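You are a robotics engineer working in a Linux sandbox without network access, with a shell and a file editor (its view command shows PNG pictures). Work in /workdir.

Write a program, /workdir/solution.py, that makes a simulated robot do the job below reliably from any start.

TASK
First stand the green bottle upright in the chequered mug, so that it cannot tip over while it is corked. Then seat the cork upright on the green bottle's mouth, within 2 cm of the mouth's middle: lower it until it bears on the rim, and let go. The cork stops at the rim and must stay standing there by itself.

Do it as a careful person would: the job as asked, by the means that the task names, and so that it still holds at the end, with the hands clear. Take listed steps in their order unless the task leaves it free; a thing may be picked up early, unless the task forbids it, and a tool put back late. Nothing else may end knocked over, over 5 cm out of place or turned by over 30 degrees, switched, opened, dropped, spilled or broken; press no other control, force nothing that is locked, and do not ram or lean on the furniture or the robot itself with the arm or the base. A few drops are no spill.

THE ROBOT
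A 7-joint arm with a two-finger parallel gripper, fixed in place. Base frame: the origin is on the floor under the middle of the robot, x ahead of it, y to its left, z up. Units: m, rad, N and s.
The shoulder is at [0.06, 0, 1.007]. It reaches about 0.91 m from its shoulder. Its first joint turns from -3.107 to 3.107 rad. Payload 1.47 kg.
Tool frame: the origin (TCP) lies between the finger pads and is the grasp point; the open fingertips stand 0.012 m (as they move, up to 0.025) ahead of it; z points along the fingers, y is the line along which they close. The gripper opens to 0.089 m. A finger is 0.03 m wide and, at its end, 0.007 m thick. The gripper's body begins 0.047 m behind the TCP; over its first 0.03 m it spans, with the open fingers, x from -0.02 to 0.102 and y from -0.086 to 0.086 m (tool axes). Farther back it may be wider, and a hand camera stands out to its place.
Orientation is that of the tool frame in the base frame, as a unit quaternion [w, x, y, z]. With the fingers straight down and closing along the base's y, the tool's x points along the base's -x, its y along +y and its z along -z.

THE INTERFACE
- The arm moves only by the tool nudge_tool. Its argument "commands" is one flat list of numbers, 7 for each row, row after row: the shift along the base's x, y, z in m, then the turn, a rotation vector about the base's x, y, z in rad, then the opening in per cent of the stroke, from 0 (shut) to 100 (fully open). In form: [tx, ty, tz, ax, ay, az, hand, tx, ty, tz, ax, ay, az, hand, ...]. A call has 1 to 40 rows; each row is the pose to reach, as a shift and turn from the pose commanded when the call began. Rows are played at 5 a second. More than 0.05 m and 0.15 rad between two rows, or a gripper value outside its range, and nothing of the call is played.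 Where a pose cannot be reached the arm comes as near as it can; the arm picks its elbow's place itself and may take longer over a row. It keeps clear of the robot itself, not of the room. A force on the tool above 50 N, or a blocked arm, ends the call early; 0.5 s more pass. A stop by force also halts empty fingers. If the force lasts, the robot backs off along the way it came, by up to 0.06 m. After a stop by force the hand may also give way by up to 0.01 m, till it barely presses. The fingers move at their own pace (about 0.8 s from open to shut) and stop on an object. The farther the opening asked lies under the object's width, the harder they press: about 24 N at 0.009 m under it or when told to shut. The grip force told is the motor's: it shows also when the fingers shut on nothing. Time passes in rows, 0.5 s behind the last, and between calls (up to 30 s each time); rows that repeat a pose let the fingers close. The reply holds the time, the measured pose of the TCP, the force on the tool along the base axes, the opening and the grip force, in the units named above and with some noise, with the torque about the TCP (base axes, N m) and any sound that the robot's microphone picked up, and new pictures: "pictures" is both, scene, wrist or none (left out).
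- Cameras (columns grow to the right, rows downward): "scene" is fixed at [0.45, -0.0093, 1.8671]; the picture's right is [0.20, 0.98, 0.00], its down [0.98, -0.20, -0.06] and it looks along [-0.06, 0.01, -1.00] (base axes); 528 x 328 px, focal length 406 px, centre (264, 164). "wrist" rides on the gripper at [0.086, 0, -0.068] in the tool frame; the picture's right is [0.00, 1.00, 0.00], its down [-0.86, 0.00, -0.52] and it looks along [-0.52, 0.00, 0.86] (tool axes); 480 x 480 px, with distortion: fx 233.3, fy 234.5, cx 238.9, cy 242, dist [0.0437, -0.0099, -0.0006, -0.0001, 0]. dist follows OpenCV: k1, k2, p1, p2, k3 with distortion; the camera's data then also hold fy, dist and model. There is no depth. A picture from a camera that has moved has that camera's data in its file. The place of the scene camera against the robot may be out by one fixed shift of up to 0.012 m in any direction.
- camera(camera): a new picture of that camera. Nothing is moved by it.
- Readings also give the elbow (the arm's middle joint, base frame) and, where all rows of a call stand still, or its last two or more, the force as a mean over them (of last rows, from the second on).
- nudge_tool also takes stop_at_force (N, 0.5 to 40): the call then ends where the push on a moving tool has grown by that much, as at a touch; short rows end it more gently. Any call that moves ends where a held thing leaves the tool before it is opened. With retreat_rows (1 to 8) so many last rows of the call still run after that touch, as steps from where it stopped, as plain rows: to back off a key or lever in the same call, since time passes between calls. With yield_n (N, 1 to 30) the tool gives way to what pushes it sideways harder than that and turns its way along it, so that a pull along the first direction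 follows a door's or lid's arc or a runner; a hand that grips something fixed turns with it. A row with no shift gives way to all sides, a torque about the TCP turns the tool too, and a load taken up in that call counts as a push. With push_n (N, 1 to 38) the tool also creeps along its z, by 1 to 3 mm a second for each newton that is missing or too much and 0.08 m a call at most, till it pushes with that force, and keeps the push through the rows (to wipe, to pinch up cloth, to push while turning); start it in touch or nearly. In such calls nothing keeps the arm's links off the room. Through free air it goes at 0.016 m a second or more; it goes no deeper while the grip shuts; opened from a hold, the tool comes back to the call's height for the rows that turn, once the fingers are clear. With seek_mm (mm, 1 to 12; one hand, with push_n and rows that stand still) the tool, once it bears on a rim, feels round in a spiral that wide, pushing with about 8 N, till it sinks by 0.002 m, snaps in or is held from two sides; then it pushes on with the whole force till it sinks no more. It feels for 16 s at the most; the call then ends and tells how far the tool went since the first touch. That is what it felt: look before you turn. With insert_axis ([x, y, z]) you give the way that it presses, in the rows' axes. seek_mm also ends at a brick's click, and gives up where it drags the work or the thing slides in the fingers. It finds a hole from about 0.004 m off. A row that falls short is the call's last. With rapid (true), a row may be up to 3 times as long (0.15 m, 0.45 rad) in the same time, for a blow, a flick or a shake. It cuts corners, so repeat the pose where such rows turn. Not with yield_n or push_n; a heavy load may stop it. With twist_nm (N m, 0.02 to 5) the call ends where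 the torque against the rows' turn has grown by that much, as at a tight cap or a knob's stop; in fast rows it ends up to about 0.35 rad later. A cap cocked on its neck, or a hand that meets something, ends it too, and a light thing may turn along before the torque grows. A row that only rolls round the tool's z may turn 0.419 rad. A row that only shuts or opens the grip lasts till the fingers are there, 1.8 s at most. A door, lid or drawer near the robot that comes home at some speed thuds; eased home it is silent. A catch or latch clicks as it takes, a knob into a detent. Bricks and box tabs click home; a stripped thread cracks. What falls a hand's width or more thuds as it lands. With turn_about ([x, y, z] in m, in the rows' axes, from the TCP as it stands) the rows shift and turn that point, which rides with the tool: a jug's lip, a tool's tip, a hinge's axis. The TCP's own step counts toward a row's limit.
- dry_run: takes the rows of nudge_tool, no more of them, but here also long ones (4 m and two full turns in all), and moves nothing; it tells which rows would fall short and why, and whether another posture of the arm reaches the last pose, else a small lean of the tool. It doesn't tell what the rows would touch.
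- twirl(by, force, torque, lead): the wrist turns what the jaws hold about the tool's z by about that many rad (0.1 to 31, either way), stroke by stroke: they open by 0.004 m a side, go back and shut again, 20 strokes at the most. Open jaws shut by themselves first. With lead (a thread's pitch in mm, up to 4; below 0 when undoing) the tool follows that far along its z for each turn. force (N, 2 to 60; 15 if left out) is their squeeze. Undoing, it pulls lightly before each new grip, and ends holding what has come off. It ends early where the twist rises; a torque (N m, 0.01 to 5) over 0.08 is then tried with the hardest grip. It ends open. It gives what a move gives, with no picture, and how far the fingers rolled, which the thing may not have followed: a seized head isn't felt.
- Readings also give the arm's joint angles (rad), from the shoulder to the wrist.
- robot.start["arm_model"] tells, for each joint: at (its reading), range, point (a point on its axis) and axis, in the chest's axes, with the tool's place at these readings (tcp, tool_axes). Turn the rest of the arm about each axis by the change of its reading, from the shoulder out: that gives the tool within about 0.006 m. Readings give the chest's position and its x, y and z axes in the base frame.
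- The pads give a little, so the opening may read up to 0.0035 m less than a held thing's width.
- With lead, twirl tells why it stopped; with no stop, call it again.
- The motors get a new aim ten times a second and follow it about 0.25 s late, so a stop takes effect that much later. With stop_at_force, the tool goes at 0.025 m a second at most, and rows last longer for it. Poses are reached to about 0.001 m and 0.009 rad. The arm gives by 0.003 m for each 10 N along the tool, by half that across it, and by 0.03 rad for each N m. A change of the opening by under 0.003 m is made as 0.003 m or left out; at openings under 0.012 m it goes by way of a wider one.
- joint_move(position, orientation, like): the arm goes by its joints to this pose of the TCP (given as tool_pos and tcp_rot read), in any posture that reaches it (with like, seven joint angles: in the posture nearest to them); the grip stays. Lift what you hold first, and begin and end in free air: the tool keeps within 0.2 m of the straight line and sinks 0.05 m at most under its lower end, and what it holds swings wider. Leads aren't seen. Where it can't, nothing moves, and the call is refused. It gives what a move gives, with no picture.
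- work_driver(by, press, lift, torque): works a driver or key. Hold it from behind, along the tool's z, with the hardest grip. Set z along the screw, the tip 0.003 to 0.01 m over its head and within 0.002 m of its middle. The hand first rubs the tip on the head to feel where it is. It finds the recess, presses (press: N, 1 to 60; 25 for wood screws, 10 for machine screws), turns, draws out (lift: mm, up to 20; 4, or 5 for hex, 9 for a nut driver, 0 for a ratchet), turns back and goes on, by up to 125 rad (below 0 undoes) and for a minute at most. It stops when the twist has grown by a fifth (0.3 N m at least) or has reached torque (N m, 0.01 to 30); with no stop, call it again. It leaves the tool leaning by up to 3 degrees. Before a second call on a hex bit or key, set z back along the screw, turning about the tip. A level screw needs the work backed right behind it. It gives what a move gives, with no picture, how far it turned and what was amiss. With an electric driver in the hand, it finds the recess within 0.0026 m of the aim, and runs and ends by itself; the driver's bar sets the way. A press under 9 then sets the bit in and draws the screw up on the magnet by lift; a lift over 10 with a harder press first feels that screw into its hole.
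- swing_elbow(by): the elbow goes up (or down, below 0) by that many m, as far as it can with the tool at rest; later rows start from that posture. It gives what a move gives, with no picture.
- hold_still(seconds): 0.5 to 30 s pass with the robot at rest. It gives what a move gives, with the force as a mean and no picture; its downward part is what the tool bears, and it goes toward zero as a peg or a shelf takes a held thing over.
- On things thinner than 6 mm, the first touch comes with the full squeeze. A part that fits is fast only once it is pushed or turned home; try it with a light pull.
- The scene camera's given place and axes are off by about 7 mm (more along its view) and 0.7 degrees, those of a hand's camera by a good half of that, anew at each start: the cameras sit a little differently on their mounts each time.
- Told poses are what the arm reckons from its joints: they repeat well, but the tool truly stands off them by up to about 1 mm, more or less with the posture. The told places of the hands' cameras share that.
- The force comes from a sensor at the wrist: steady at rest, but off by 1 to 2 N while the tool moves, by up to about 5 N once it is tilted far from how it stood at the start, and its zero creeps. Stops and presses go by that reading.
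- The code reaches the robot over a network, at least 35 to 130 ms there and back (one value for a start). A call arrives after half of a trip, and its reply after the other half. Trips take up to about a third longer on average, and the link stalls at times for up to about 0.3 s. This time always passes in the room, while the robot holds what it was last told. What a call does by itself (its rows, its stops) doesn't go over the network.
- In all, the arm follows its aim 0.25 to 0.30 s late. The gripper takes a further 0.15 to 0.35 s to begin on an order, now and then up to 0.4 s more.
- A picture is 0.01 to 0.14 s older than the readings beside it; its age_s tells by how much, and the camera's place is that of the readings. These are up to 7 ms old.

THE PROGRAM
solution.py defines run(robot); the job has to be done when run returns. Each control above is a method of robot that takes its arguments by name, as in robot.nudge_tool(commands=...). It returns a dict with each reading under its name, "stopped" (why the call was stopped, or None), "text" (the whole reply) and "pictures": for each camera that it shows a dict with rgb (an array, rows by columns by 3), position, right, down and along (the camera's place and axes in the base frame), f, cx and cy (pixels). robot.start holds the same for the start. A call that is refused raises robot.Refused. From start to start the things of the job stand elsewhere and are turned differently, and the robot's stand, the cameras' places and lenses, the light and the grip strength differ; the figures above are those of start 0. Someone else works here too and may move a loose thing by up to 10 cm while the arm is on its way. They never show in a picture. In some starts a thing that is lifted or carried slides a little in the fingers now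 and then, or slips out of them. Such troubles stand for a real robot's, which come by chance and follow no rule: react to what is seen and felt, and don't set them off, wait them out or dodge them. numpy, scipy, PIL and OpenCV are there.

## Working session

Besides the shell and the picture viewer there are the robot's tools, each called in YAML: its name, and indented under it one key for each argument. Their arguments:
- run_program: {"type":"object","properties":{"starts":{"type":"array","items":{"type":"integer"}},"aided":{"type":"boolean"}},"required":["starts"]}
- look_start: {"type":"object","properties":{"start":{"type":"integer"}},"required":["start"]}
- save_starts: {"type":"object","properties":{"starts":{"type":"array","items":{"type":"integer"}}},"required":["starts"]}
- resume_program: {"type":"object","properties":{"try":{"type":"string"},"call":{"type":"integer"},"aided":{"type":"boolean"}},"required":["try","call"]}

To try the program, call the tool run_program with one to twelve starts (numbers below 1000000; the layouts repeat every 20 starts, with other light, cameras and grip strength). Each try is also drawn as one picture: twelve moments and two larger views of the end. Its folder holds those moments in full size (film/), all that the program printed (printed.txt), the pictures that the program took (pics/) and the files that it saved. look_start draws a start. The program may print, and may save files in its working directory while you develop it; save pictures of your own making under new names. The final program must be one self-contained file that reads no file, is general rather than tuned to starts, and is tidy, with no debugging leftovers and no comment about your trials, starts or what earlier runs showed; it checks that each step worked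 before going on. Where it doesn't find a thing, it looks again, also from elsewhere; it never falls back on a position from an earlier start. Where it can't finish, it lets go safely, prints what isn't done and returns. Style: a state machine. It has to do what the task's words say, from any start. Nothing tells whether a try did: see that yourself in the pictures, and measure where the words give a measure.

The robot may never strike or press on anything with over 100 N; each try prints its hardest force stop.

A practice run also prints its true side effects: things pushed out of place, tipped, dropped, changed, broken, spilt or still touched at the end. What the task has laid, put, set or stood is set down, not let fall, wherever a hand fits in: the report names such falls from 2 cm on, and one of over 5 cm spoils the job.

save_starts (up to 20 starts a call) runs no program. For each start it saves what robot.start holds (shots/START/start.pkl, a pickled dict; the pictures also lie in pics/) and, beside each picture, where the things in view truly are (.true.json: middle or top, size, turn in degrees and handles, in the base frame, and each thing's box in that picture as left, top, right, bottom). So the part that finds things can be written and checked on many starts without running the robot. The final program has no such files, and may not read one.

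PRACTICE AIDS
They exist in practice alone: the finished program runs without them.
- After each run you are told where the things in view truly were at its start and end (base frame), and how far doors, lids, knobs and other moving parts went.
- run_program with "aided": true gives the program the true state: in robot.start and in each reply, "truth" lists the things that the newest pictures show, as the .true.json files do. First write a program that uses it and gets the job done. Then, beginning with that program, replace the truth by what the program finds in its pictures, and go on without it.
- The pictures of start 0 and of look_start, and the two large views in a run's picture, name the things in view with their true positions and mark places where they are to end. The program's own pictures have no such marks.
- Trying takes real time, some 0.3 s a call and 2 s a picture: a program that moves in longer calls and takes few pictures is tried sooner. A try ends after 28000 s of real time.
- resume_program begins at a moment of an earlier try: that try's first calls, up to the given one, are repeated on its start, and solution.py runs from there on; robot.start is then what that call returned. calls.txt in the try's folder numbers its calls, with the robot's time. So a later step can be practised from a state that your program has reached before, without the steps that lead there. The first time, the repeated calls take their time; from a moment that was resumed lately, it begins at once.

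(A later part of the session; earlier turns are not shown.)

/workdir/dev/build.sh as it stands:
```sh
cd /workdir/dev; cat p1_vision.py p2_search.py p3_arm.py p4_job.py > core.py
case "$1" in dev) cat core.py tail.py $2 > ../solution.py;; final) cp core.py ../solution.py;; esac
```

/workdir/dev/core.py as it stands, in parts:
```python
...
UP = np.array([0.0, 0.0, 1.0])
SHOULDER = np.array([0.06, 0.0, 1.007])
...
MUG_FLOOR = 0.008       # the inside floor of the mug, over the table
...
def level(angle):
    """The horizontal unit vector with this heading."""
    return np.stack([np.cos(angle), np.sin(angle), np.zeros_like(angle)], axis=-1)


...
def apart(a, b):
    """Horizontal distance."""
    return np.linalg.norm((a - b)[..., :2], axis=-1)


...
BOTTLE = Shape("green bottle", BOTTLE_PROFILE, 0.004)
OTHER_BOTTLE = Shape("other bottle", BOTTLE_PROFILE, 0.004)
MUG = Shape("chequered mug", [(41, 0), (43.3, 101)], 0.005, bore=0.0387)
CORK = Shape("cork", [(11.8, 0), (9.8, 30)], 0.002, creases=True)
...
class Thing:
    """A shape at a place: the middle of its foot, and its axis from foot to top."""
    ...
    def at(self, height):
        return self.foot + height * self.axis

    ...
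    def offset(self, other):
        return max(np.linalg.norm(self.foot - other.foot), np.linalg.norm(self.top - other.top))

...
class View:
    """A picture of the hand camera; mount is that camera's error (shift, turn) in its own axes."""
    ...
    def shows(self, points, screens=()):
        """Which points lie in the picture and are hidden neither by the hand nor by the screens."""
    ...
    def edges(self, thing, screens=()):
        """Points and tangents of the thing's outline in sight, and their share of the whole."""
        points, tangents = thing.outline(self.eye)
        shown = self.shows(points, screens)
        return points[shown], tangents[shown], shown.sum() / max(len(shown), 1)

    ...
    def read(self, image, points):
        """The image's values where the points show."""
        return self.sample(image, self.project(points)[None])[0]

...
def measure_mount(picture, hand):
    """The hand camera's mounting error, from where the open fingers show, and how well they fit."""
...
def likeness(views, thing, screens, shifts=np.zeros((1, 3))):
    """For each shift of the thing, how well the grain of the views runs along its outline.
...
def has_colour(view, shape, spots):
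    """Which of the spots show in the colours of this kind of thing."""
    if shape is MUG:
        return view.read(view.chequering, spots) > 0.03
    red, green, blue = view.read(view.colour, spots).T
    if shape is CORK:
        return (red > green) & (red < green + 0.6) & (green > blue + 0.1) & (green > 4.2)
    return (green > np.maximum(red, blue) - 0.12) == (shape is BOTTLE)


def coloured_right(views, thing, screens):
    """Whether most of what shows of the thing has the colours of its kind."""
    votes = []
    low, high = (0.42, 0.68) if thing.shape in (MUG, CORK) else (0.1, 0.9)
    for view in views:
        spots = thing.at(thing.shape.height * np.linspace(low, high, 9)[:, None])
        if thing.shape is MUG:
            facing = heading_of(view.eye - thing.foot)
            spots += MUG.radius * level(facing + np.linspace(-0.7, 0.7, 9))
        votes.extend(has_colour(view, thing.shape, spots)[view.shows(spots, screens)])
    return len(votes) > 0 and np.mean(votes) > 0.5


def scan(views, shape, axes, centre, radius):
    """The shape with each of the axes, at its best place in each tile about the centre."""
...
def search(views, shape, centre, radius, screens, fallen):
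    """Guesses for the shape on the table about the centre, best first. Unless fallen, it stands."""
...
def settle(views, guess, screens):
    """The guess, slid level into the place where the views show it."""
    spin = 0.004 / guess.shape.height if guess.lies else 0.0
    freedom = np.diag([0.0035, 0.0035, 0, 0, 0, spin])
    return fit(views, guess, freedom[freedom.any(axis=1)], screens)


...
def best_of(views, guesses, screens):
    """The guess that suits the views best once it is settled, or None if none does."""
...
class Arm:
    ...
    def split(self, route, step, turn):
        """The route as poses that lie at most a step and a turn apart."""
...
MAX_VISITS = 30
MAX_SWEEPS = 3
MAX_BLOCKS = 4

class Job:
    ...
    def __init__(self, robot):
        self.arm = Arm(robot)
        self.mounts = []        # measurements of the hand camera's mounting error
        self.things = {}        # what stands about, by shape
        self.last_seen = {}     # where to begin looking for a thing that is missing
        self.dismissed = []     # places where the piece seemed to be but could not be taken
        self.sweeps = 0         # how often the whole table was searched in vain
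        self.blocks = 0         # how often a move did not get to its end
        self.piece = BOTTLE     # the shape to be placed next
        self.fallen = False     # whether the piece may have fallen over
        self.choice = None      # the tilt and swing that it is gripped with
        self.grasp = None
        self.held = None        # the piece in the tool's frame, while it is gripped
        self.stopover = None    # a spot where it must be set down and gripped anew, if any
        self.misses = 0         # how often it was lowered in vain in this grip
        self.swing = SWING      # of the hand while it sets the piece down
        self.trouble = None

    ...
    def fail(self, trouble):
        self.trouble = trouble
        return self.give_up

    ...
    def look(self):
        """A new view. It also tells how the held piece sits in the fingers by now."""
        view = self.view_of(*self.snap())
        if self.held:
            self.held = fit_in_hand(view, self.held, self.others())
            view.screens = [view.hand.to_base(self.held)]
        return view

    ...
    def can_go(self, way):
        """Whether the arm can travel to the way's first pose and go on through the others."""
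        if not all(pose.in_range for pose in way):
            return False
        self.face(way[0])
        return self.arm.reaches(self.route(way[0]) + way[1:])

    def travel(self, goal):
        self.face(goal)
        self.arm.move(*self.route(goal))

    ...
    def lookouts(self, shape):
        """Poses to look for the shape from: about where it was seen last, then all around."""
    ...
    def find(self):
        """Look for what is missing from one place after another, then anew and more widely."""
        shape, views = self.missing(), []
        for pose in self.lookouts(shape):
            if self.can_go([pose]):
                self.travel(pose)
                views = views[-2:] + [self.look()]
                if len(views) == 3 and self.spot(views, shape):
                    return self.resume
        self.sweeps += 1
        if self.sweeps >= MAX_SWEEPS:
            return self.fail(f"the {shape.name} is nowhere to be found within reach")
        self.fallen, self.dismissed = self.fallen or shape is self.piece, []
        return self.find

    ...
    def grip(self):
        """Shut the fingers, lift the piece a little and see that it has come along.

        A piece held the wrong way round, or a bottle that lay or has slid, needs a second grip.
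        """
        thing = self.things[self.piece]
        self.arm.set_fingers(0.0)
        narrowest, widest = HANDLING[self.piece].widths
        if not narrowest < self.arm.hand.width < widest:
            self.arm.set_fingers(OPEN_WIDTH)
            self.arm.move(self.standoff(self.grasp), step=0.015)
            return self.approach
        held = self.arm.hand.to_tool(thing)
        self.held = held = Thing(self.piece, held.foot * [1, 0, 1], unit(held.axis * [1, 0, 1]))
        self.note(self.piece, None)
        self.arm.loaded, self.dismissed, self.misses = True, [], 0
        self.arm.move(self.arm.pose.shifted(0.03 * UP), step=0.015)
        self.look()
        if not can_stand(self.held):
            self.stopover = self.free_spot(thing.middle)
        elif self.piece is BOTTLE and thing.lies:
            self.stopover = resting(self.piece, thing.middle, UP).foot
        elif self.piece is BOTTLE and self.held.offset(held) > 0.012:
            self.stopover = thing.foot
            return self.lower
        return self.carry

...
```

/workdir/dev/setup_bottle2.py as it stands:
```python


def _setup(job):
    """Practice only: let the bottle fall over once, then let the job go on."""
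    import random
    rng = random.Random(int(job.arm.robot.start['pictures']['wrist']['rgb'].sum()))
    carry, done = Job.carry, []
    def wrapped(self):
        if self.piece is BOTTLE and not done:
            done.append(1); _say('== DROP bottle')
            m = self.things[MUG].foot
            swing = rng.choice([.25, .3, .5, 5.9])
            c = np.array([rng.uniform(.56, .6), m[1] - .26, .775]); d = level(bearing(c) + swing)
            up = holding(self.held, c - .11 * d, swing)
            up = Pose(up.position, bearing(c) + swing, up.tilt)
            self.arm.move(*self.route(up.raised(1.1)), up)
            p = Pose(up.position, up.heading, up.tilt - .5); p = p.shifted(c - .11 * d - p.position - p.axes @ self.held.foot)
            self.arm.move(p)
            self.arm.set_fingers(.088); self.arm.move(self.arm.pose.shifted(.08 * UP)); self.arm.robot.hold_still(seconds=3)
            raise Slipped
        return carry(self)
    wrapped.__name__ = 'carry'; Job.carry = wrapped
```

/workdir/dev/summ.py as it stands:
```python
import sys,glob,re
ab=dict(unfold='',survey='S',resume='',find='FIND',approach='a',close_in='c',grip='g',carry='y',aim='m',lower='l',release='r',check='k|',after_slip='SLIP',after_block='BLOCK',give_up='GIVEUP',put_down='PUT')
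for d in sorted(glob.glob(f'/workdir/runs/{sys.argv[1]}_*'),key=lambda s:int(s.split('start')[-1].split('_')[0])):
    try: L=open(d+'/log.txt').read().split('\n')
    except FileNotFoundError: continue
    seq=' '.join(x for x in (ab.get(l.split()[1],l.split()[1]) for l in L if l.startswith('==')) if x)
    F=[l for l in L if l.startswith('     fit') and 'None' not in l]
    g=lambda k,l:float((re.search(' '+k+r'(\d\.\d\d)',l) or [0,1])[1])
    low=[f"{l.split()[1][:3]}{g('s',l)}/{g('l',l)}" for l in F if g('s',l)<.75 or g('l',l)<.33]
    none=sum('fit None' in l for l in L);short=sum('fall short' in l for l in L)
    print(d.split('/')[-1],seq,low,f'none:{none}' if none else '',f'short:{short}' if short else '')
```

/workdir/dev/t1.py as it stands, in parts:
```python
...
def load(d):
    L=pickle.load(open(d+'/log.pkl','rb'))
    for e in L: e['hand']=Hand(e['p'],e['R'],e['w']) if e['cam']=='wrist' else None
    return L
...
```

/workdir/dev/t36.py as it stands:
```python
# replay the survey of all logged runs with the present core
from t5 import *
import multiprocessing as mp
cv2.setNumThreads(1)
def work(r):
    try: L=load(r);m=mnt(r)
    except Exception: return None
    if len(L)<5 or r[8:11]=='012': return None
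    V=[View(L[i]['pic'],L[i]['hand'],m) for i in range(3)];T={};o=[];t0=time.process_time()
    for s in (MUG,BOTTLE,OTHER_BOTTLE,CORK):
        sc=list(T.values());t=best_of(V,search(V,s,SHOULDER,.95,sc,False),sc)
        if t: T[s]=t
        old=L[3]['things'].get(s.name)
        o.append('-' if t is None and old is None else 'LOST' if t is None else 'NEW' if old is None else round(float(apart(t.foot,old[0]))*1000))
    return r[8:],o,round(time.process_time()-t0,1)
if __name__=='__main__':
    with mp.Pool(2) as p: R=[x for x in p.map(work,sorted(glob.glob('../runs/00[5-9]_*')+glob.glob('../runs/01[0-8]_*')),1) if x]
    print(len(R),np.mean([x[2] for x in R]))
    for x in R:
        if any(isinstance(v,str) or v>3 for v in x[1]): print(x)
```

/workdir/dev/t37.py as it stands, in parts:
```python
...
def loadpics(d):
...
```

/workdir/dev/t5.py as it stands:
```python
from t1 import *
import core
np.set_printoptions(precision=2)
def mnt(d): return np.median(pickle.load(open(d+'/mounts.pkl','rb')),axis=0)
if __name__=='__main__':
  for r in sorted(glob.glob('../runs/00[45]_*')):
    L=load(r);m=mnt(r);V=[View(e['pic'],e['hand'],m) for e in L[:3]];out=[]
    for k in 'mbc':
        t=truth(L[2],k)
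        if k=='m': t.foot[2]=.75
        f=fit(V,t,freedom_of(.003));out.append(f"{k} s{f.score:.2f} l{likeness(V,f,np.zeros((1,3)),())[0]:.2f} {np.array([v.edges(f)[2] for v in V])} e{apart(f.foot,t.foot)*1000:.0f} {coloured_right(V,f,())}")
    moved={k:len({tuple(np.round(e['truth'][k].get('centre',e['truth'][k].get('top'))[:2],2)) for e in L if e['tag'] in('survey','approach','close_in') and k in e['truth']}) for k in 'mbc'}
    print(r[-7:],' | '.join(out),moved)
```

View /workdir/runs/027_start7019/film.png

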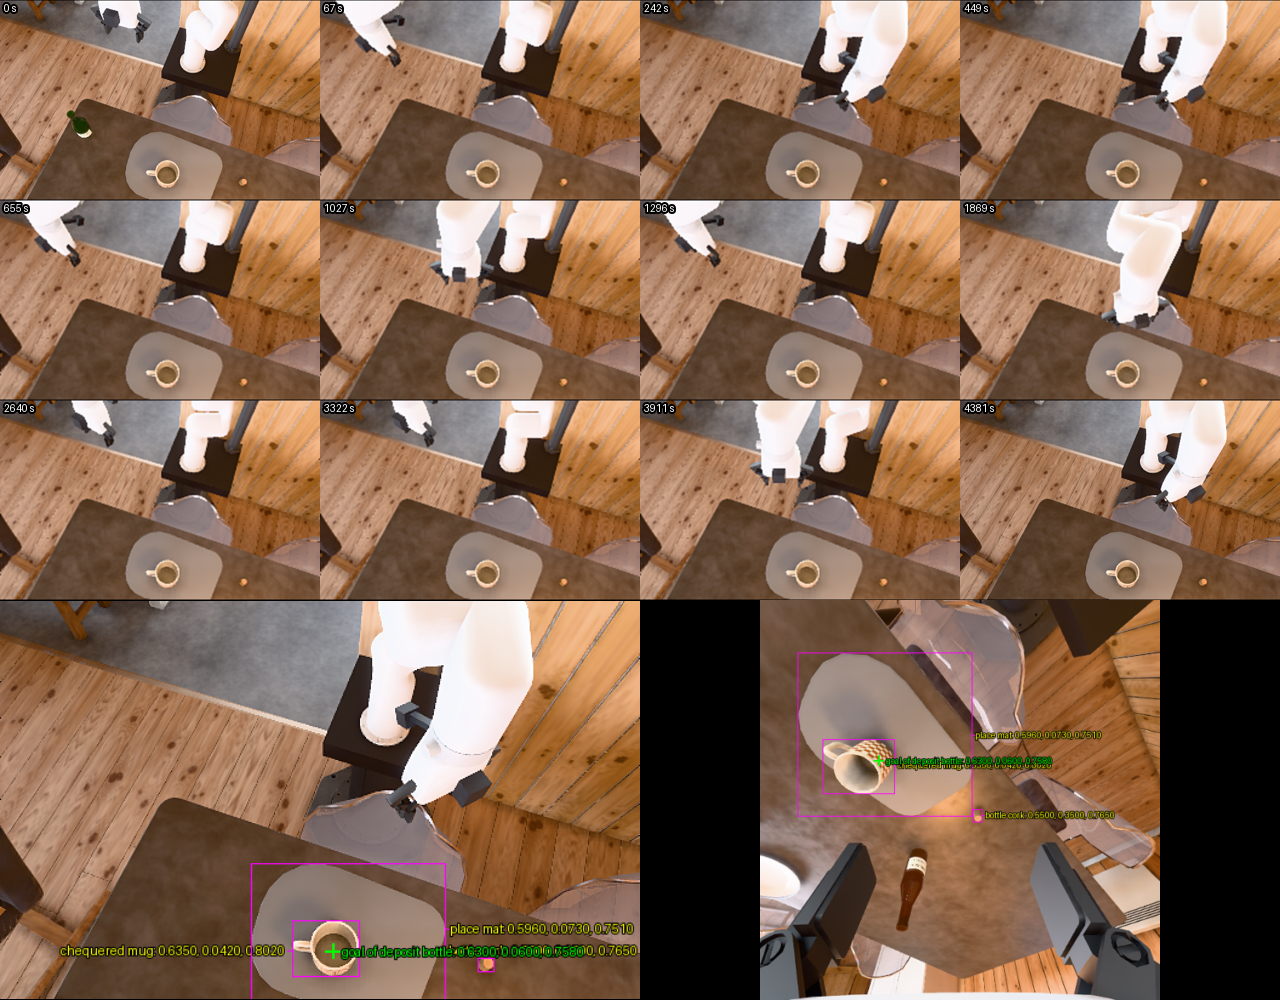

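```bash
cd /workdir/runs/027_start7019; head -60 calls.txt | tr '\n' ';'; echo; cat printed.txt; ls -la --time-style=full-iso pics | awk 'NR<40 || NR%40==0{print $7,$9}' | tr '\n' ' '; cd pics; python3 - <<'E'
import cv2,numpy as np,glob
F=sorted(glob.glob('*_wrist.png'),key=lambda f:int(f.split('_')[0]))[4:16]
ims=[]
for f in F:
    im=cv2.resize(cv2.imread(f),(400,400),interpolation=cv2.INTER_AREA); cv2.putText(im,f[:3],(5,20),0,.7,(255,255,255),2); ims.append(im)
cv2.imwrite('/workdir/dev/m5.png',np.vstack([np.hstack(ims[i:i+4]) for i in (0,4,8)]))
E
```

```text
1 1.8 s joint_move;2 3.0 s nudge_tool;3 3.1 s camera;4 5.5 s nudge_tool;5 5.6 s camera;6 8.0 s nudge_tool;7 8.1 s camera;8 14.5 s dry_run;9 17.1 s nudge_tool;10 17.1 s camera;11 20.7 s nudge_tool;12 20.8 s camera;13 23.1 s nudge_tool;14 24.4 s nudge_tool;15 24.5 s camera;16 24.7 s dry_run;17 26.5 s nudge_tool;18 28.7 s nudge_tool;19 30.9 s nudge_tool;20 30.9 s dry_run;21 31.9 s nudge_tool;22 31.9 s camera;23 32.0 s dry_run;24 34.2 s nudge_tool;25 34.2 s camera;26 34.2 s dry_run;27 36.4 s nudge_tool;28 36.5 s camera;29 66.5 s dry_run;30 69.3 s nudge_tool;31 69.4 s camera;32 69.5 s dry_run;33 71.6 s nudge_tool;34 71.7 s camera;35 71.7 s dry_run;36 73.9 s nudge_tool;37 74.0 s camera;38 104.0 s dry_run;39 108.4 s nudge_tool;40 108.5 s camera;41 138.5 s dry_run;42 140.9 s nudge_tool;43 140.9 s camera;44 171.0 s dry_run;45 172.8 s nudge_tool;46 172.8 s camera;47 172.9 s dry_run;48 175.1 s nudge_tool;49 175.1 s camera;50 175.2 s dry_run;51 177.4 s nudge_tool;52 177.4 s camera;53 207.4 s dry_run;54 211.8 s nudge_tool;55 211.9 s camera;56 241.9 s dry_run;57 244.3 s nudge_tool;58 244.4 s camera;59 274.4 s dry_run;60 276.2 s nudge_tool;
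The green bottle has slipped out of the fingers.
The green bottle is not in the mug and the cork is not on the bottle: the step 'resume' keeps failing.
  08:48:24.186114629 . 08:53:15.742762147 .. 00:00:00.000000000 000_scene.json 00:00:00.000000000 000_scene.png 00:00:00.000000000 000_wrist.json 00:00:00.000000000 000_wrist.png 00:00:00.000000000 003_wrist.json 00:00:00.000000000 003_wrist.png 00:00:00.000000000 006_wrist.json 00:00:00.000000000 006_wrist.png 00:00:00.000000000 008_wrist.json 00:00:00.000000000 008_wrist.png 00:00:00.000000000 012_wrist.json 00:00:00.000000000 012_wrist.png 00:00:00.000000000 015_wrist.json 00:00:00.000000000 015_wrist.png 00:00:00.000000000 018_wrist.json 00:00:00.000000000 018_wrist.png 00:00:00.000000000 027_wrist.json 00:00:00.000000000 027_wrist.png 00:00:00.000000000 030_wrist.json 00:00:00.000000000 030_wrist.png 00:00:00.000000000 033_wrist.json 00:00:00.000000000 033_wrist.png 00:00:00.000000000 037_wrist.json 00:00:00.000000000 037_wrist.png 00:00:00.000000000 041_wrist.json 00:00:00.000000000 041_wrist.png 00:00:00.000000000 044_wrist.json 00:00:00.000000000 044_wrist.png 00:00:00.000000000 048_wrist.json 00:00:00.000000000 048_wrist.png 00:00:00.000000000 052_wrist.json 00:00:00.000000000 052_wrist.png 00:00:00.000000000 056_wrist.json 00:00:00.000000000 056_wrist.png 00:00:00.000000000 059_wrist.json 00:00:00.000000000 059_wrist.png 00:00:00.000000000 062_wrist.json 00:00:00.000000000 135_wrist.json 00:00:00.000000000 203_wrist.json 00:00:00.000000000 268_wrist.json 00:00:00.000000000 333_wrist.json 00:00:00.000000000 397_wrist.json 00:00:00.000000000 460_wrist.json 00:00:00.000000000 522_wrist.json 00:00:00.000000000 585_wrist.json 
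```

View /workdir/dev/m5.png

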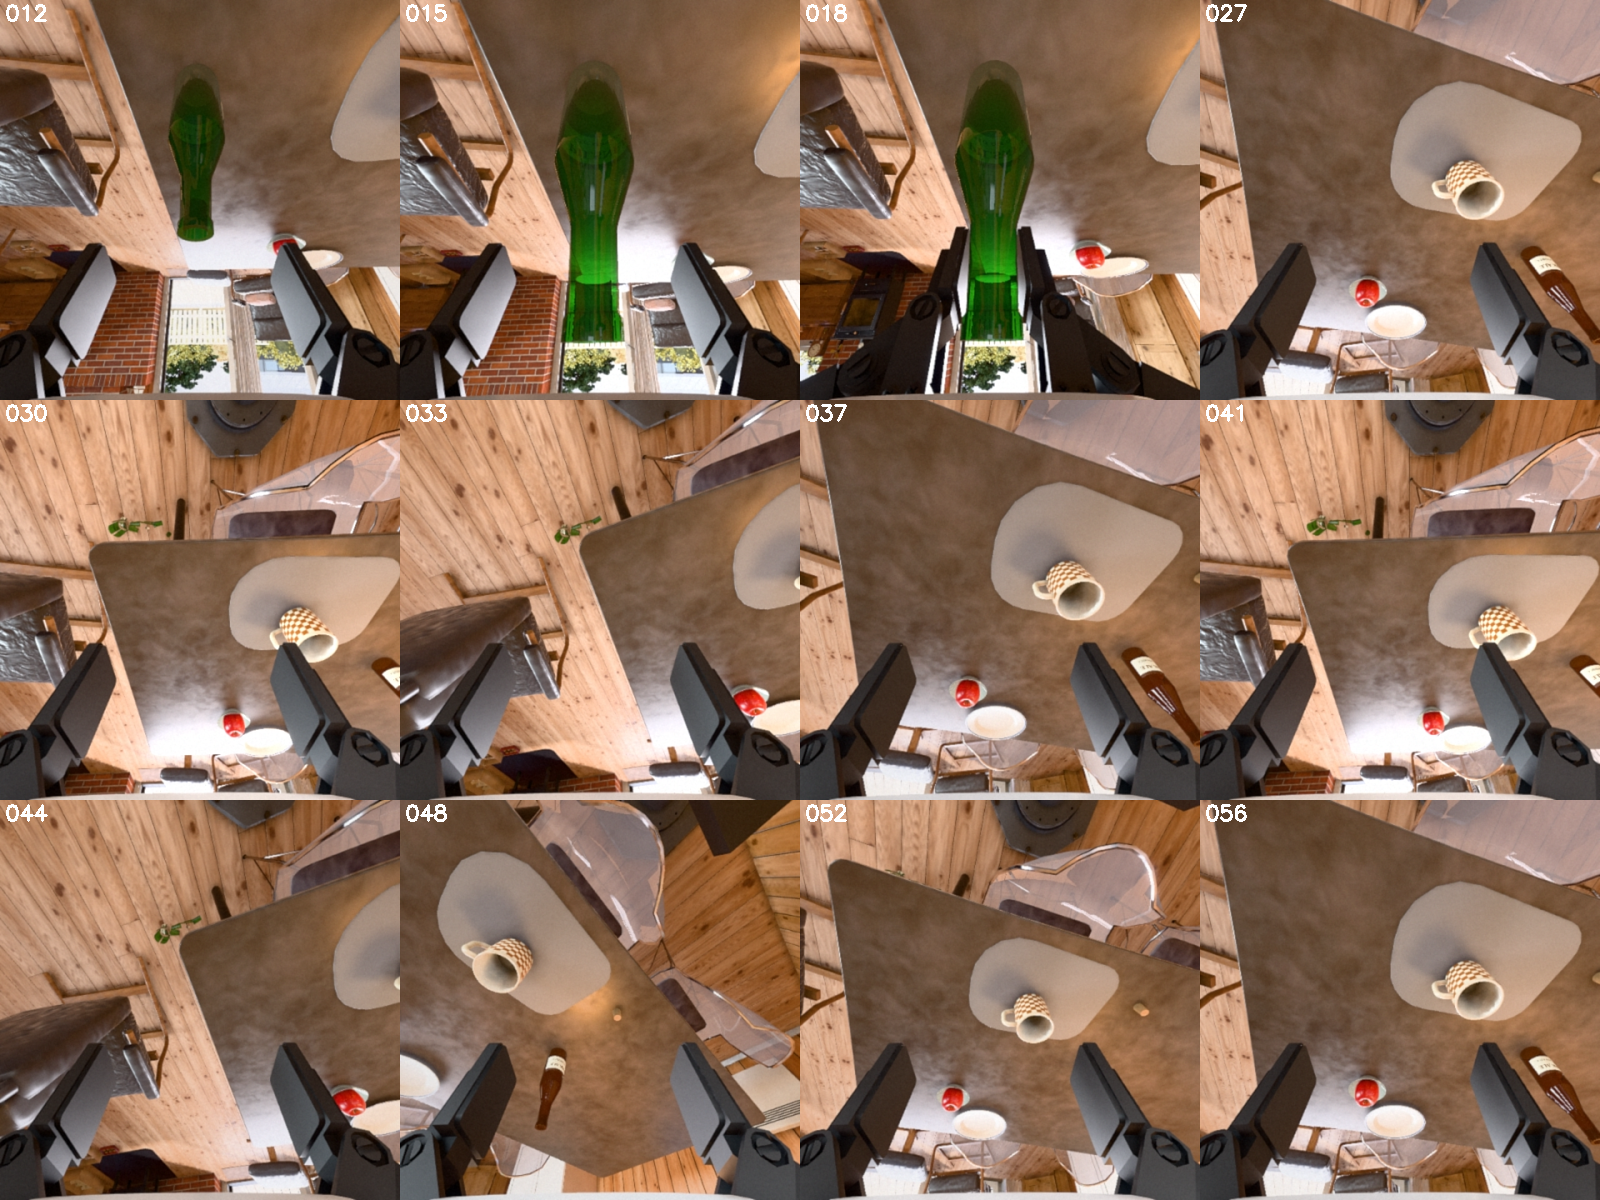

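```bash
cd /workdir/dev; cat > t39.py <<'E'
from t37 import *
import time
P=loadpics('../runs/027_start7019')
m=np.median([measure_mount(*P[k])[0] for k in (3,6,8,12,15)],axis=0)
V=[View(*P[k],m) for k in (3,6,8)];T={}
for s in (MUG,OTHER_BOTTLE,CORK):
    sc=list(T.values());T[s]=best_of(V,search(V,s,SHOULDER,.95,sc,False),sc)
sc=[t for t in T.values() if t]
ks=eval(sys.argv[1])
V=[View(*P[k],m) for k in ks]
for c,r in ((np.array([.575,-.3,0]),.25),(SHOULDER,.95)):
    t0=time.process_time();G=search(V,BOTTLE,c,r,sc,True);t1=time.process_time()
    print(ks,r,len(G),f'{t1-t0:.0f}s')
    for g in G:
        t=settle(V,g,sc);print('  ',t.middle,t.axis.round(2),round(t.score,2),likeness(V,t,sc)[0].round(2),[round(v.edges(t,sc)[2],2) for v in V])
E
(timeout 500 python3 t39.py "(27,30,33)" > o1.txt &  timeout 500 python3 t39.py "(37,41,44)" > o2.txt; wait); cat o1.txt o2.txt
```

```text
(27, 30, 33) 0.25 0 25s
(27, 30, 33) 0.95 0 74s
(37, 41, 44) 0.25 0 26s
(37, 41, 44) 0.95 0 73s
```

```bash
cd /workdir/dev; cat > t40.py <<'E'
from t37 import *
import time
P=loadpics('../runs/027_start7019')
m=np.median([measure_mount(*P[k])[0] for k in (3,6,8,12,15)],axis=0)
V=[View(*P[k],m) for k in (3,6,8)];T={}
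for s in (MUG,BOTTLE,OTHER_BOTTLE,CORK):
    sc=list(T.values());t=best_of(V,search(V,s,SHOULDER,.95,sc,False),sc)
    if t:T[s]=t
    print(s.name,t and t.foot)
T.pop(BOTTLE);sc=list(T.values())
K=sorted(P)
print([(k,*P[k][1].position[:2].round(2).tolist()) for k in K[7:70]])
for ks in ((27,30,33),(37,41,44),(44,48,52)):
    V=[View(*P[k],m) for k in ks]
    g=Thing(BOTTLE,T[MUG].at(MUG_FLOOR),UP);t=settle(V,g,sc);print(ks,'in mug',t.score,likeness(V,t,sc))
E
timeout 300 python3 t40.py
```

```text
chequered mug [0.6305 0.0566 0.75  ]
green bottle [ 0.5733 -0.326   0.75  ]
other bottle [0.8011 0.3472 0.75  ]
cork [0.5505 0.346  0.75  ]
[(27, 0.57, -0.12), (30, 0.4, -0.19), (33, 0.42, -0.38), (37, 0.57, -0.12), (41, 0.4, -0.19), (44, 0.42, -0.38), (48, 0.44, 0.14), (52, 0.45, -0.08), (56, 0.57, -0.12), (59, 0.4, -0.19), (62, 0.42, -0.38), (66, 0.44, 0.14), (70, 0.45, -0.08), (74, 0.57, -0.12), (77, 0.4, -0.19), (80, 0.42, -0.38), (84, 0.44, 0.14), (88, 0.45, -0.08), (92, 0.57, -0.12), (95, 0.4, -0.19), (98, 0.42, -0.38), (102, 0.44, 0.14), (106, 0.45, -0.08), (110, 0.57, -0.12), (113, 0.4, -0.19), (116, 0.42, -0.38), (120, 0.44, 0.14), (124, 0.45, -0.08), (128, 0.34, -0.28), (132, 0.57, -0.12), (135, 0.4, -0.19), (138, 0.42, -0.38), (142, 0.43, 0.14), (146, 0.45, -0.08), (149, 0.34, -0.28), (153, 0.49, -0.2), (156, 0.57, -0.12), (159, 0.4, -0.19), (162, 0.42, -0.38), (166, 0.43, 0.14), (169, 0.45, -0.08), (173, 0.34, -0.28), (176, 0.57, -0.12), (179, 0.4, -0.19), (182, 0.42, -0.38), (186, 0.44, 0.14), (189, 0.45, -0.08), (193, 0.34, -0.28), (196, 0.49, -0.2), (200, 0.57, -0.12), (203, 0.4, -0.19), (206, 0.42, -0.38), (209, 0.43, 0.14), (213, 0.45, -0.08), (216, 0.34, -0.28), (220, 0.49, -0.2), (223, 0.57, -0.12), (226, 0.4, -0.19), (229, 0.42, -0.38), (233, 0.43, 0.14),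 (236, 0.45, -0.08), (240, 0.57, -0.12), (243, 0.4, -0.19)]
(27, 30, 33) in mug 0.28695652173913044 [-0.0496]
(37, 41, 44) in mug 0.37254901960784315 [0.0452]
(44, 48, 52) in mug 0.39869281045751637 [-0.081]
```

```bash
cd /workdir/dev; cat > t41.py <<'E'
from t37 import *
import time,core
P=loadpics('../runs/027_start7019')
m=np.median([measure_mount(*P[k])[0] for k in (3,6,8,12,15)],axis=0)
sc=[Thing(MUG,np.array([.6305,.0566,.75]),UP),Thing(OTHER_BOTTLE,np.array([.8011,.3472,.75]),UP),Thing(CORK,np.array([.5505,.346,.75]),UP)]
print(P[27][1].position,P[30][1].position,P[33][1].position)
ks=eval(sys.argv[1]);V=[View(*P[k],m) for k in ks]
turns=np.linspace(0,2*np.pi,102,endpoint=False)
G=list(scan(V,BOTTLE,[UP],SHOULDER,.95))+list(scan(V,BOTTLE,level(turns),SHOULDER,.95))
print(ks,len(G)/103,'tiles')
G=sorted(G,key=lambda g:-g.score)[:60]
for g in G[:60]:
    ok=coloured_right(V,g,sc)
    if ok or g is G[0]:
        t=settle(V,g,sc);print('  ',ok,t.middle,t.axis.round(2),round(g.score,2),round(t.score,2),likeness(V,t,sc)[0].round(2),[round(v.edges(t,sc)[2],2) for v in V])
E
(timeout 400 python3 t41.py "(44,48,52)" > o1.txt &  timeout 400 python3 t41.py "(27,30,33)" > o2.txt; wait); cat o1.txt o2.txt
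```

```text
[ 0.5688 -0.1167  1.1005] [ 0.398  -0.1934  1.0995] [ 0.4196 -0.3771  1.101 ]
(44, 48, 52) 123.29126213592232 tiles
   False [0.8751 0.3934 0.7792] [0.85 0.52 0.  ] 0.52 1.0 0.14 [np.float64(0.0), np.float64(0.2), np.float64(0.0)]
   True [ 0.687  -0.6413  0.7792] [ 0.98 -0.18  0.  ] 0.43 0.85 0.41 [np.float64(1.0), np.float64(0.0), np.float64(0.0)]
   True [ 0.9343 -0.316   0.7792] [0.13 0.99 0.  ] 0.42 0.63 0.31 [np.float64(0.64), np.float64(0.0), np.float64(0.59)]
   True [ 0.7632 -0.652   0.7792] [ 0.99 -0.16  0.  ] 0.41 0.8 0.37 [np.float64(1.0), np.float64(0.0), np.float64(0.0)]
[ 0.5688 -0.1167  1.1005] [ 0.398  -0.1934  1.0995] [ 0.4196 -0.3771  1.101 ]
(27, 30, 33) 119.16504854368932 tiles
   False [0.8011 0.3474 0.8625] [0. 0. 1.] 0.62 0.0 0.0 [np.float64(0.0), np.float64(0.01), np.float64(0.0)]
```

```bash
cd /workdir/dev; cat > t42.py <<'E'
from t5 import *
import multiprocessing as mp
cv2.setNumThreads(1)
SH={s.name:s for s in (MUG,BOTTLE,OTHER_BOTTLE,CORK)}
def work(r):
    try: L=load(r);m=mnt(r)
    except Exception: return []
    if len(L)<5 or r[8:11]=='012': return []
    out=[]
    for i,s in enumerate(L[:-1]):
        if s['tag']=='survey': T=L[3]['things']; grp='survey'
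        elif s['tag'] in('approach','close_in'): T=s['things']; grp=f"{s['tag']}{i}"
        elif s['tag']=='find':
            j=next((j for j in range(i,len(L)) if L[j]['tag']!='find'),None)
            if j is None or j-i>3: continue
            T=L[j]['things']; grp=f'find{j}'
        else: continue
        v=None
        for name in ('green bottle','other bottle'):
            if name not in T: continue
            t=Thing(SH[name],*T[name])
            if name=='green bottle' and 'chequered mug' in T and apart(t.foot,T['chequered mug'][0])<.02: continue
            if name=='other bottle' and grp!='survey': continue
            v=v or View(s['pic'],s['hand'],m)
            sp=t.at(t.shape.height*np.linspace(.1,.9,9)[:,None])
            sh=v.shows(sp,[Thing(SH[k],*x) for k,x in T.items() if k!=name])
            out.append((r[8:],grp,name,t.lies,v.read(v.colour,sp)[sh]))
    return out
if __name__=='__main__':
    with mp.Pool(2) as p: R=sum(p.map(work,sorted(glob.glob('../runs/00[5-9]_*')+glob.glob('../runs/01*_*')+glob.glob('../runs/02[0134]_*')),1),[])
    pickle.dump(R,open('greens.pkl','wb'));print(len(R))
E
time timeout 550 python3 t42.py; cat > t43.py <<'E'
import pickle,numpy as np,collections
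R=pickle.load(open('greens.pkl','rb'));G=collections.defaultdict(list)
for r,g,n,l,c in R: G[r,g,n,l].append(c)
G={k:np.vstack(v) for k,v in G.items()}; G={k:v for k,v in G.items() if len(v)}
rules={'old':lambda r,g,b:g>np.maximum(r,b)-.12}
for a in (-.12,-.06,0,.05):
    for c in (.15,.25,.35): rules[a,c]=lambda r,g,b,a=a,c=c:(g>r+a)&(g>b+c)
for name,f in rules.items():
    o=[]
    for n,l in (('green bottle',False),('green bottle',True),('other bottle',False)):
        x=np.array([f(*v.T).mean() for k,v in G.items() if k[2:]==(n,l)])
        o.append((len(x),np.percentile(x,[0,1,5,50] if n[0]=='g' else [50,95,99,100]).round(2).tolist()))
    print(name,o)
E
python3 t43.py
```

```text
1465
old [(606, [0.76, 0.83, 0.94, 1.0]), (57, [0.33, 0.33, 0.44, 0.89]), (149, [0.22, 0.25, 0.27, 0.29])]
(-0.12, 0.15) [(606, [0.62, 0.67, 0.78, 1.0]), (57, [0.33, 0.33, 0.44, 0.83]), (149, [0.0, 0.22, 0.22, 0.29])]
(-0.12, 0.25) [(606, [0.44, 0.56, 0.67, 1.0]), (57, [0.33, 0.33, 0.39, 0.81]), (149, [0.0, 0.0, 0.0, 0.0])]
(-0.12, 0.35) [(606, [0.42, 0.54, 0.62, 0.94]), (57, [0.33, 0.33, 0.33, 0.78]), (149, [0.0, 0.0, 0.0, 0.0])]
(-0.06, 0.15) [(606, [0.56, 0.62, 0.77, 1.0]), (57, [0.28, 0.31, 0.33, 0.73]), (149, [0.0, 0.18, 0.22, 0.22])]
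(-0.06, 0.25) [(606, [0.44, 0.56, 0.67, 1.0]), (57, [0.22, 0.25, 0.33, 0.67]), (149, [0.0, 0.0, 0.0, 0.0])]
(-0.06, 0.35) [(606, [0.42, 0.54, 0.62, 0.93]), (57, [0.22, 0.25, 0.33, 0.67]), (149, [0.0, 0.0, 0.0, 0.0])]
(0, 0.15) [(606, [0.44, 0.56, 0.67, 1.0]), (57, [0.11, 0.14, 0.21, 0.44]), (149, [0.0, 0.0, 0.0, 0.0])]
(0, 0.25) [(606, [0.44, 0.54, 0.64, 0.91]), (57, [0.11, 0.14, 0.18, 0.44]), (149, [0.0, 0.0, 0.0, 0.0])]
(0, 0.35) [(606, [0.42, 0.44, 0.61, 0.89]), (57, [0.11, 0.14, 0.18, 0.44]), (149, [0.0, 0.0, 0.0, 0.0])]
(0.05, 0.15) [(606, [0.33, 0.41, 0.58, 0.89]), (57, [0.0, 0.0, 0.04, 0.33]), (149, [0.0, 0.0, 0.0, 0.0])]
(0.05, 0.25) [(606, [0.33, 0.41, 0.56, 0.89]), (57, [0.0, 0.0, 0.04, 0.33]), (149, [0.0, 0.0, 0.0, 0.0])]
(0.05, 0.35) [(606, [0.33, 0.41, 0.56, 0.89]), (57, [0.0, 0.0, 0.04, 0.33]), (149, [0.0, 0.0, 0.0, 0.0])]
real	0m5.819s
user	0m3.012s
sys	0m3.783s
```

```bash
cd /workdir/dev; python3 - <<'E'
def rep(a,b):
    global s
    assert s.count(a)==1,(a,s.count(a)); s=s.replace(a,b)
p='p2_search.py'; s=open(p).read()
rep("return (green > np.maximum(red, blue) - 0.12) == (shape is BOTTLE)","return ((green > red - 0.12) & (green > blue + 0.25)) == (shape is BOTTLE)")
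rep('''    """Whether most of what shows of the thing has the colours of its kind."""''','''    """Whether enough of the thing has the colours of its kind; a label may hide much green."""''')
rep('''    return len(votes) > 0 and np.mean(votes) > 0.5
''','''    enough = {BOTTLE: 0.25, OTHER_BOTTLE: 0.75}.get(thing.shape, 0.5)
    return len(votes) > 0 and np.mean(votes) > enough
''')
open(p,'w').write(s)
p='p4_job.py'; s=open(p).read()
rep("MAX_SWEEPS = 3\n","MAX_LOOKS = 44\n")
rep("        self.sweeps = 0         # how often the whole table was searched in vain\n","        self.looks = 0          # made in search of missing things since the last grip\n")
rep('''        for pose in self.lookouts(shape):
            if self.can_go([pose]):
                self.travel(pose)
                views = views[-2:] + [self.look()]
''','''        for pose in self.lookouts(shape):
            if self.looks >= MAX_LOOKS:
                return self.fail(f"the {shape.name} is nowhere to be found within reach")
            if self.can_go([pose]):
                self.travel(pose)
                self.looks += 1
                views = views[-2:] + [self.look()]
''')
rep('''        self.sweeps += 1
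        if self.sweeps >= MAX_SWEEPS:
            return self.fail(f"the {shape.name} is nowhere to be found within reach")
''','')
rep("self.arm.loaded, self.dismissed, self.misses = True, [], 0","self.arm.loaded, self.dismissed, self.misses, self.looks = True, [], 0, 0")
open(p,'w').write(s)
E
sh build.sh; awk 'length>100' core.py; grep -n "sweeps" core.py
(timeout 300 python3 t41.py "(44,48,52)" > o1.txt &  timeout 300 python3 t39.py "(27,30,33)" > o2.txt; wait); cat o1.txt o2.txt
cat > t44.py <<'E'
# replay the finding of lying bottles
from t5 import *
import multiprocessing as mp
cv2.setNumThreads(1)
SH={s.name:s for s in (MUG,BOTTLE,OTHER_BOTTLE,CORK)}
def work(r):
    try: L=load(r);m=mnt(r)
    except Exception: return []
    out=[]
    for j in range(3,len(L)):
        if L[j]['tag']=='approach' and all(L[j-k]['tag']=='find' for k in (1,2,3)):
            T=L[j]['things']
            if 'green bottle' in T and 'green bottle' not in L[j-1]['things']:
                ref=Thing(BOTTLE,*T['green bottle']);sc=[Thing(SH[k],*x) for k,x in T.items() if k!='green bottle']
                V=[View(e['pic'],e['hand'],m) for e in L[j-3:j]];t0=time.process_time()
                t=best_of(V,search(V,BOTTLE,ref.middle+[.04,-.05,0],.25,sc,True),sc)
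                out.append((r[8:],j,ref.lies,t and round(t.offset(ref)*1000),round(time.process_time()-t0)))
    return out
if __name__=='__main__':
    with mp.Pool(2) as p:
        for x in sum(p.map(work,sorted(glob.glob('../runs/00[5-9]_*')+glob.glob('../runs/01*_*')+glob.glob('../runs/020_*')),1),[]): print(x)
E
timeout 420 python3 t44.py
```

```text
[ 0.5688 -0.1167  1.1005] [ 0.398  -0.1934  1.0995] [ 0.4196 -0.3771  1.101 ]
(44, 48, 52) 3.9902912621359223 tiles
   False [ 0.3363 -0.3987  0.7792] [-1. -0.  0.] 0.32 0.64 0.34 [np.float64(0.89), np.float64(0.0), np.float64(0.48)]
(27, 30, 33) 0.25 0 4s
(27, 30, 33) 0.95 0 6s
('005_start34', 7, np.False_, 0, 12)
('008_start40', 9, np.False_, 0, 23)
('008_start43', 9, np.False_, 0, 23)
('008_start45', 9, np.False_, 0, 23)
('008_start47', 9, np.False_, 0, 22)
('008_start55', 9, np.False_, 0, 21)
('009_start40', 9, np.False_, 0, 23)
('009_start43', 9, np.True_, 0, 10)
('009_start58', 9, np.True_, 0, 11)
('011_start62', 9, np.False_, 0, 16)
('012_start123', 10, np.False_, 0, 20)
('012_start130', 10, np.False_, 0, 23)
('012_start137', 11, np.False_, 0, 19)
('012_start142', 11, np.False_, 0, 19)
('013_start123', 9, np.False_, 0, 18)
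('014_start45', 9, np.False_, 0, 20)
('014_start52', 14, np.False_, 0, 18)
('015_start160', 9, np.False_, 0, 20)
('015_start169', 9, np.False_, 0, 19)
('018_start103', 9, np.False_, 0, 21)
('018_start105', 9, np.True_, 0, 12)
('018_start109', 14, np.True_, 331, 8)
('018_start109', 66, np.True_, 331, 7)
('018_start43', 13, np.True_, 0, 10)
('018_start58', 9, np.True_, 0, 11)
('019_start109', 9, np.True_, 0, 11)
('019_start110', 9, np.True_, 0, 11)
('019_start110', 15, np.True_, 0, 13)
('019_start110', 27, np.True_, 0, 9)
('019_start113', 9, np.False_, 0, 22)
('019_start114', 17, np.True_, 0, 9)
('020_start109', 9, np.True_, 0, 11)
('020_start114', 9, np.False_, 0, 21)
('020_start121', 10, np.True_, 0, 12)
```

```bash
cd /workdir/dev; grep -n -E "shot (13|14|65|66) " -A3 ../runs/018_start109/log.txt | grep -E "shot|fit" | cut -c1-170; sed -i "s#glob.glob('../runs/01\[0-8\]_\*')#glob.glob('../runs/01[0-8]_*')+glob.glob('../runs/02[134]_*')#" t36.py; timeout 560 python3 t36.py
```

```text
80:  #46 shot 13 b[0.6, -0.252, 0.78]90 m[0.53, 0.01, 0.758] c[0.45, 0.3, 0.765]0
82-     fit bottle [ 0.6118 -0.2537  0.7792] ax[-0.993  0.119  0.   ] s0.60 l0.33 d [  77.  -263.5   21.2]
89:  #51 shot 14 b[0.6, -0.252, 0.78]90 m[0.53, 0.01, 0.758] c[0.45, 0.3, 0.765]0
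90-     fit None green bottle
393:  #206 shot 65 b[0.6, -0.252, 0.78]90 m[0.53, 0.01, 0.758] c[0.45, 0.3, 0.765]0
395-     fit bottle [ 0.6123 -0.2543  0.7792] ax[-0.992  0.124  0.   ] s0.60 l0.35 d [  77.6 -264.1   21.2]
402:  #211 shot 66 b[0.6, -0.252, 0.78]90 m[0.53, 0.01, 0.758] c[0.45, 0.3, 0.765]0
403-     fit None green bottle
140 6.08142857142857
('005_start24', [0, 0, 4, 0], 6.6)
('005_start26', [0, 0, 0, 'NEW'], 6.3)
('005_start29', [0, 'NEW', 0, 0], 5.7)
('005_start34', [0, 'NEW', 0, 0], 5.7)
('008_start58', [1, 0, 6, 1], 6.1)
('009_start58', [0, 0, 6, 0], 6.5)
('010_start74', [1, 1, 4, 1], 5.7)
('010_start75', [0, 0, 5, 0], 5.6)
('010_start79', [2, 1, 8, 3], 6.0)
('011_start64', [0, 0, 4, 0], 5.7)
('011_start66', [0, 0, 7, 0], 5.6)
('018_start58', [0, 0, 4, 0], 6.0)
```

```bash
cd /workdir/dev; sh build.sh dev
```

```text
(no output)
```

resume_program:
  try: "027_start7019"
  call: 19

```text
start 7019: the program ran to its end; ended at 320 s after 160 calls; force stops 0; side effects: empty bottle broken; picture: runs/028_start7019/film.png
truly, at the start (base frame, m): deposit bottle middle [0.575, -0.324, 0.862], turned 99.0 degrees; table mug top [0.63, 0.06, 0.758], turned -75.0 degrees; bottle cork middle [0.55, 0.35, 0.765], turned -90.0 degrees
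truly, at the end (base frame, m): table mug top [0.63, 0.06, 0.758], turned -75.0 degrees; bottle cork middle [0.55, 0.35, 0.765], turned -90.0 degrees; chequered mug middle [0.635, 0.042, 0.802], turned -75.0 degrees; place mat middle [0.596, 0.073, 0.751], turned -90.0 degrees
The green bottle is not in the mug and the cork is not on the bottle: the green bottle is nowhere to be found within reach.
```

```bash
cd /workdir/dev; ls ../runs | tail -2; python3 summ.py 028; grep -E "search|==" ../runs/028*/log.txt | cut -c1-100 | tail -30; sh build.sh dev setup_bottle2.py
```

```text
027_start7026
028_start7019
028_start7019 S FIND FIND a FIND FIND a FIND GIVEUP ['bot0.64/0.28', 'bot0.67/0.29'] none:69 
     search green bottle 0.25 True 3 0 5.2s
     search green bottle 0.95 True 3 0 5.1s
     search green bottle 0.25 True 3 0 3.0s
     search green bottle 0.95 True 3 0 3.7s
     search green bottle 0.25 True 3 0 1.0s
     search green bottle 0.95 True 3 0 1.4s
     search green bottle 0.25 True 3 0 3.3s
     search green bottle 0.95 True 3 0 2.2s
     search green bottle 0.25 True 3 0 4.8s
     search green bottle 0.95 True 3 0 3.1s
     search green bottle 0.25 True 3 0 3.5s
     search green bottle 0.95 True 3 0 2.4s
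     search green bottle 0.25 True 3 0 0.0s
     search green bottle 0.95 True 3 0 0.2s
     search green bottle 0.25 True 3 0 0.0s
     search green bottle 0.95 True 3 0 0.2s
     search green bottle 0.25 True 3 0 1.0s
     search green bottle 0.95 True 3 1 1.1s
== resume green bottle
== approach green bottle
== find green bottle
     search green bottle 0.25 True 3 0 3.8s
     search green bottle 0.95 True 3 0 4.9s
     search green bottle 0.25 True 3 0 2.8s
     search green bottle 0.95 True 3 0 3.7s
     search green bottle 0.25 True 3 0 1.0s
     search green bottle 0.95 True 3 0 1.3s
     search green bottle 0.25 True 3 0 3.0s
     search green bottle 0.95 True 3 0 2.1s
== give_up green bottle
```

run_program:
  starts: [129,130,134,135]
  aided: true

```text
start 129: the program ran to its end; ended at 141 s after 76 calls; force stops 0; side effects: none; picture: runs/029_start129/film.png
truly, at the start (base frame, m): deposit bottle middle [0.38, -0.305, 0.862], turned -126.0 degrees; table mug top [0.53, 0.01, 0.758], turned -75.0 degrees; bottle cork middle [0.45, 0.3, 0.765], turned -90.0 degrees
truly, at the end (base frame, m): deposit bottle middle [0.53, 0.007, 0.87], turned -91.0 degrees; bottle cork middle [0.53, 0.007, 0.998], turned -126.0 degrees; chequered mug middle [0.535, -0.008, 0.802], turned -75.0 degrees; place mat middle [0.496, 0.023, 0.751], turned -90.0 degrees
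The green bottle has slipped out of the fingers.
The green bottle stands in the mug and the cork stands on its mouth.

start 130: the program ran to its end; ended at 391 s after 286 calls; force stops 0; side effects: none; picture: runs/029_start130/film.png
truly, at the start (base frame, m): deposit bottle middle [0.662, -0.219, 0.862], turned 8.0 degrees; table mug top [0.58, 0.06, 0.758], turned -75.0 degrees; bottle cork middle [0.5, 0.35, 0.765], turned -90.0 degrees
truly, at the end (base frame, m): deposit bottle middle [0.58, 0.058, 0.87], turned -10.0 degrees; bottle cork middle [0.581, 0.059, 0.998], turned -121.0 degrees; chequered mug middle [0.585, 0.042, 0.802], turned -75.0 degrees; place mat middle [0.546, 0.073, 0.751], turned -90.0 degrees
The green bottle has slipped out of the fingers.
The green bottle stands in the mug and the cork stands on its mouth.

start 134: the program ran to its end; ended at 148 s after 76 calls; force stops 0; side effects: none; picture: runs/029_start134/film.png
truly, at the start (base frame, m): deposit bottle middle [0.406, -0.226, 0.862], turned -64.0 degrees; table mug top [0.58, 0.06, 0.758], turned -75.0 degrees; bottle cork middle [0.5, 0.35, 0.765], turned -90.0 degrees
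truly, at the end (base frame, m): deposit bottle middle [0.578, 0.058, 0.87], turned -20.0 degrees; bottle cork middle [0.578, 0.059, 0.998], turned -122.0 degrees; chequered mug middle [0.585, 0.042, 0.802], turned -75.0 degrees; place mat middle [0.546, 0.074, 0.751], turned -90.0 degrees
The green bottle has slipped out of the fingers.
The green bottle stands in the mug and the cork stands on its mouth.

start 135: the program ran to its end; ended at 260 s after 135 calls; force stops 0; side effects: none; picture: runs/029_start135/film.png
truly, at the start (base frame, m): deposit bottle middle [0.499, -0.326, 0.862], turned 78.0 degrees; table mug top [0.58, 0.06, 0.758], turned -75.0 degrees; bottle cork middle [0.5, 0.35, 0.765], turned -90.0 degrees
truly, at the end (base frame, m): deposit bottle middle [0.58, 0.058, 0.87], turned -163.0 degrees; bottle cork middle [0.579, 0.058, 0.998], turned -119.0 degrees; chequered mug middle [0.585, 0.042, 0.802], turned -75.0 degrees; place mat middle [0.546, 0.073, 0.751], turned -90.0 degrees
The green bottle has slipped out of the fingers.
The green bottle stands in the mug and the cork stands on its mouth.
```

```bash
cd /workdir/dev; python3 summ.py 029; sh build.sh final; md5sum ../solution.py
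```

```text
029_start129 S a c g DROP SLIP FIND a c g y m l r k| a c g y m l r k| ['cor0.81/0.31']  
029_start130 S a c g DROP SLIP FIND a c g y m l r a c g y m l y m l y m l y m l y m l y m l y m l y m l y m l y m l y m l y m l y m l y m l y m l y m l y m l y m l y m l y m l r a c g l r a c g y m l r k| a c g y m l r k| []  
029_start134 S a c g DROP SLIP FIND a c g y m l r k| a c g y m l r k| []  
029_start135 S a c g DROP SLIP FIND a c c c g y m l r a c g y m l r a c g y m l r k| a c a c g y m l r k| []  
ac0559334544ae01ac4d7acac3499ea9  ../solution.py
```

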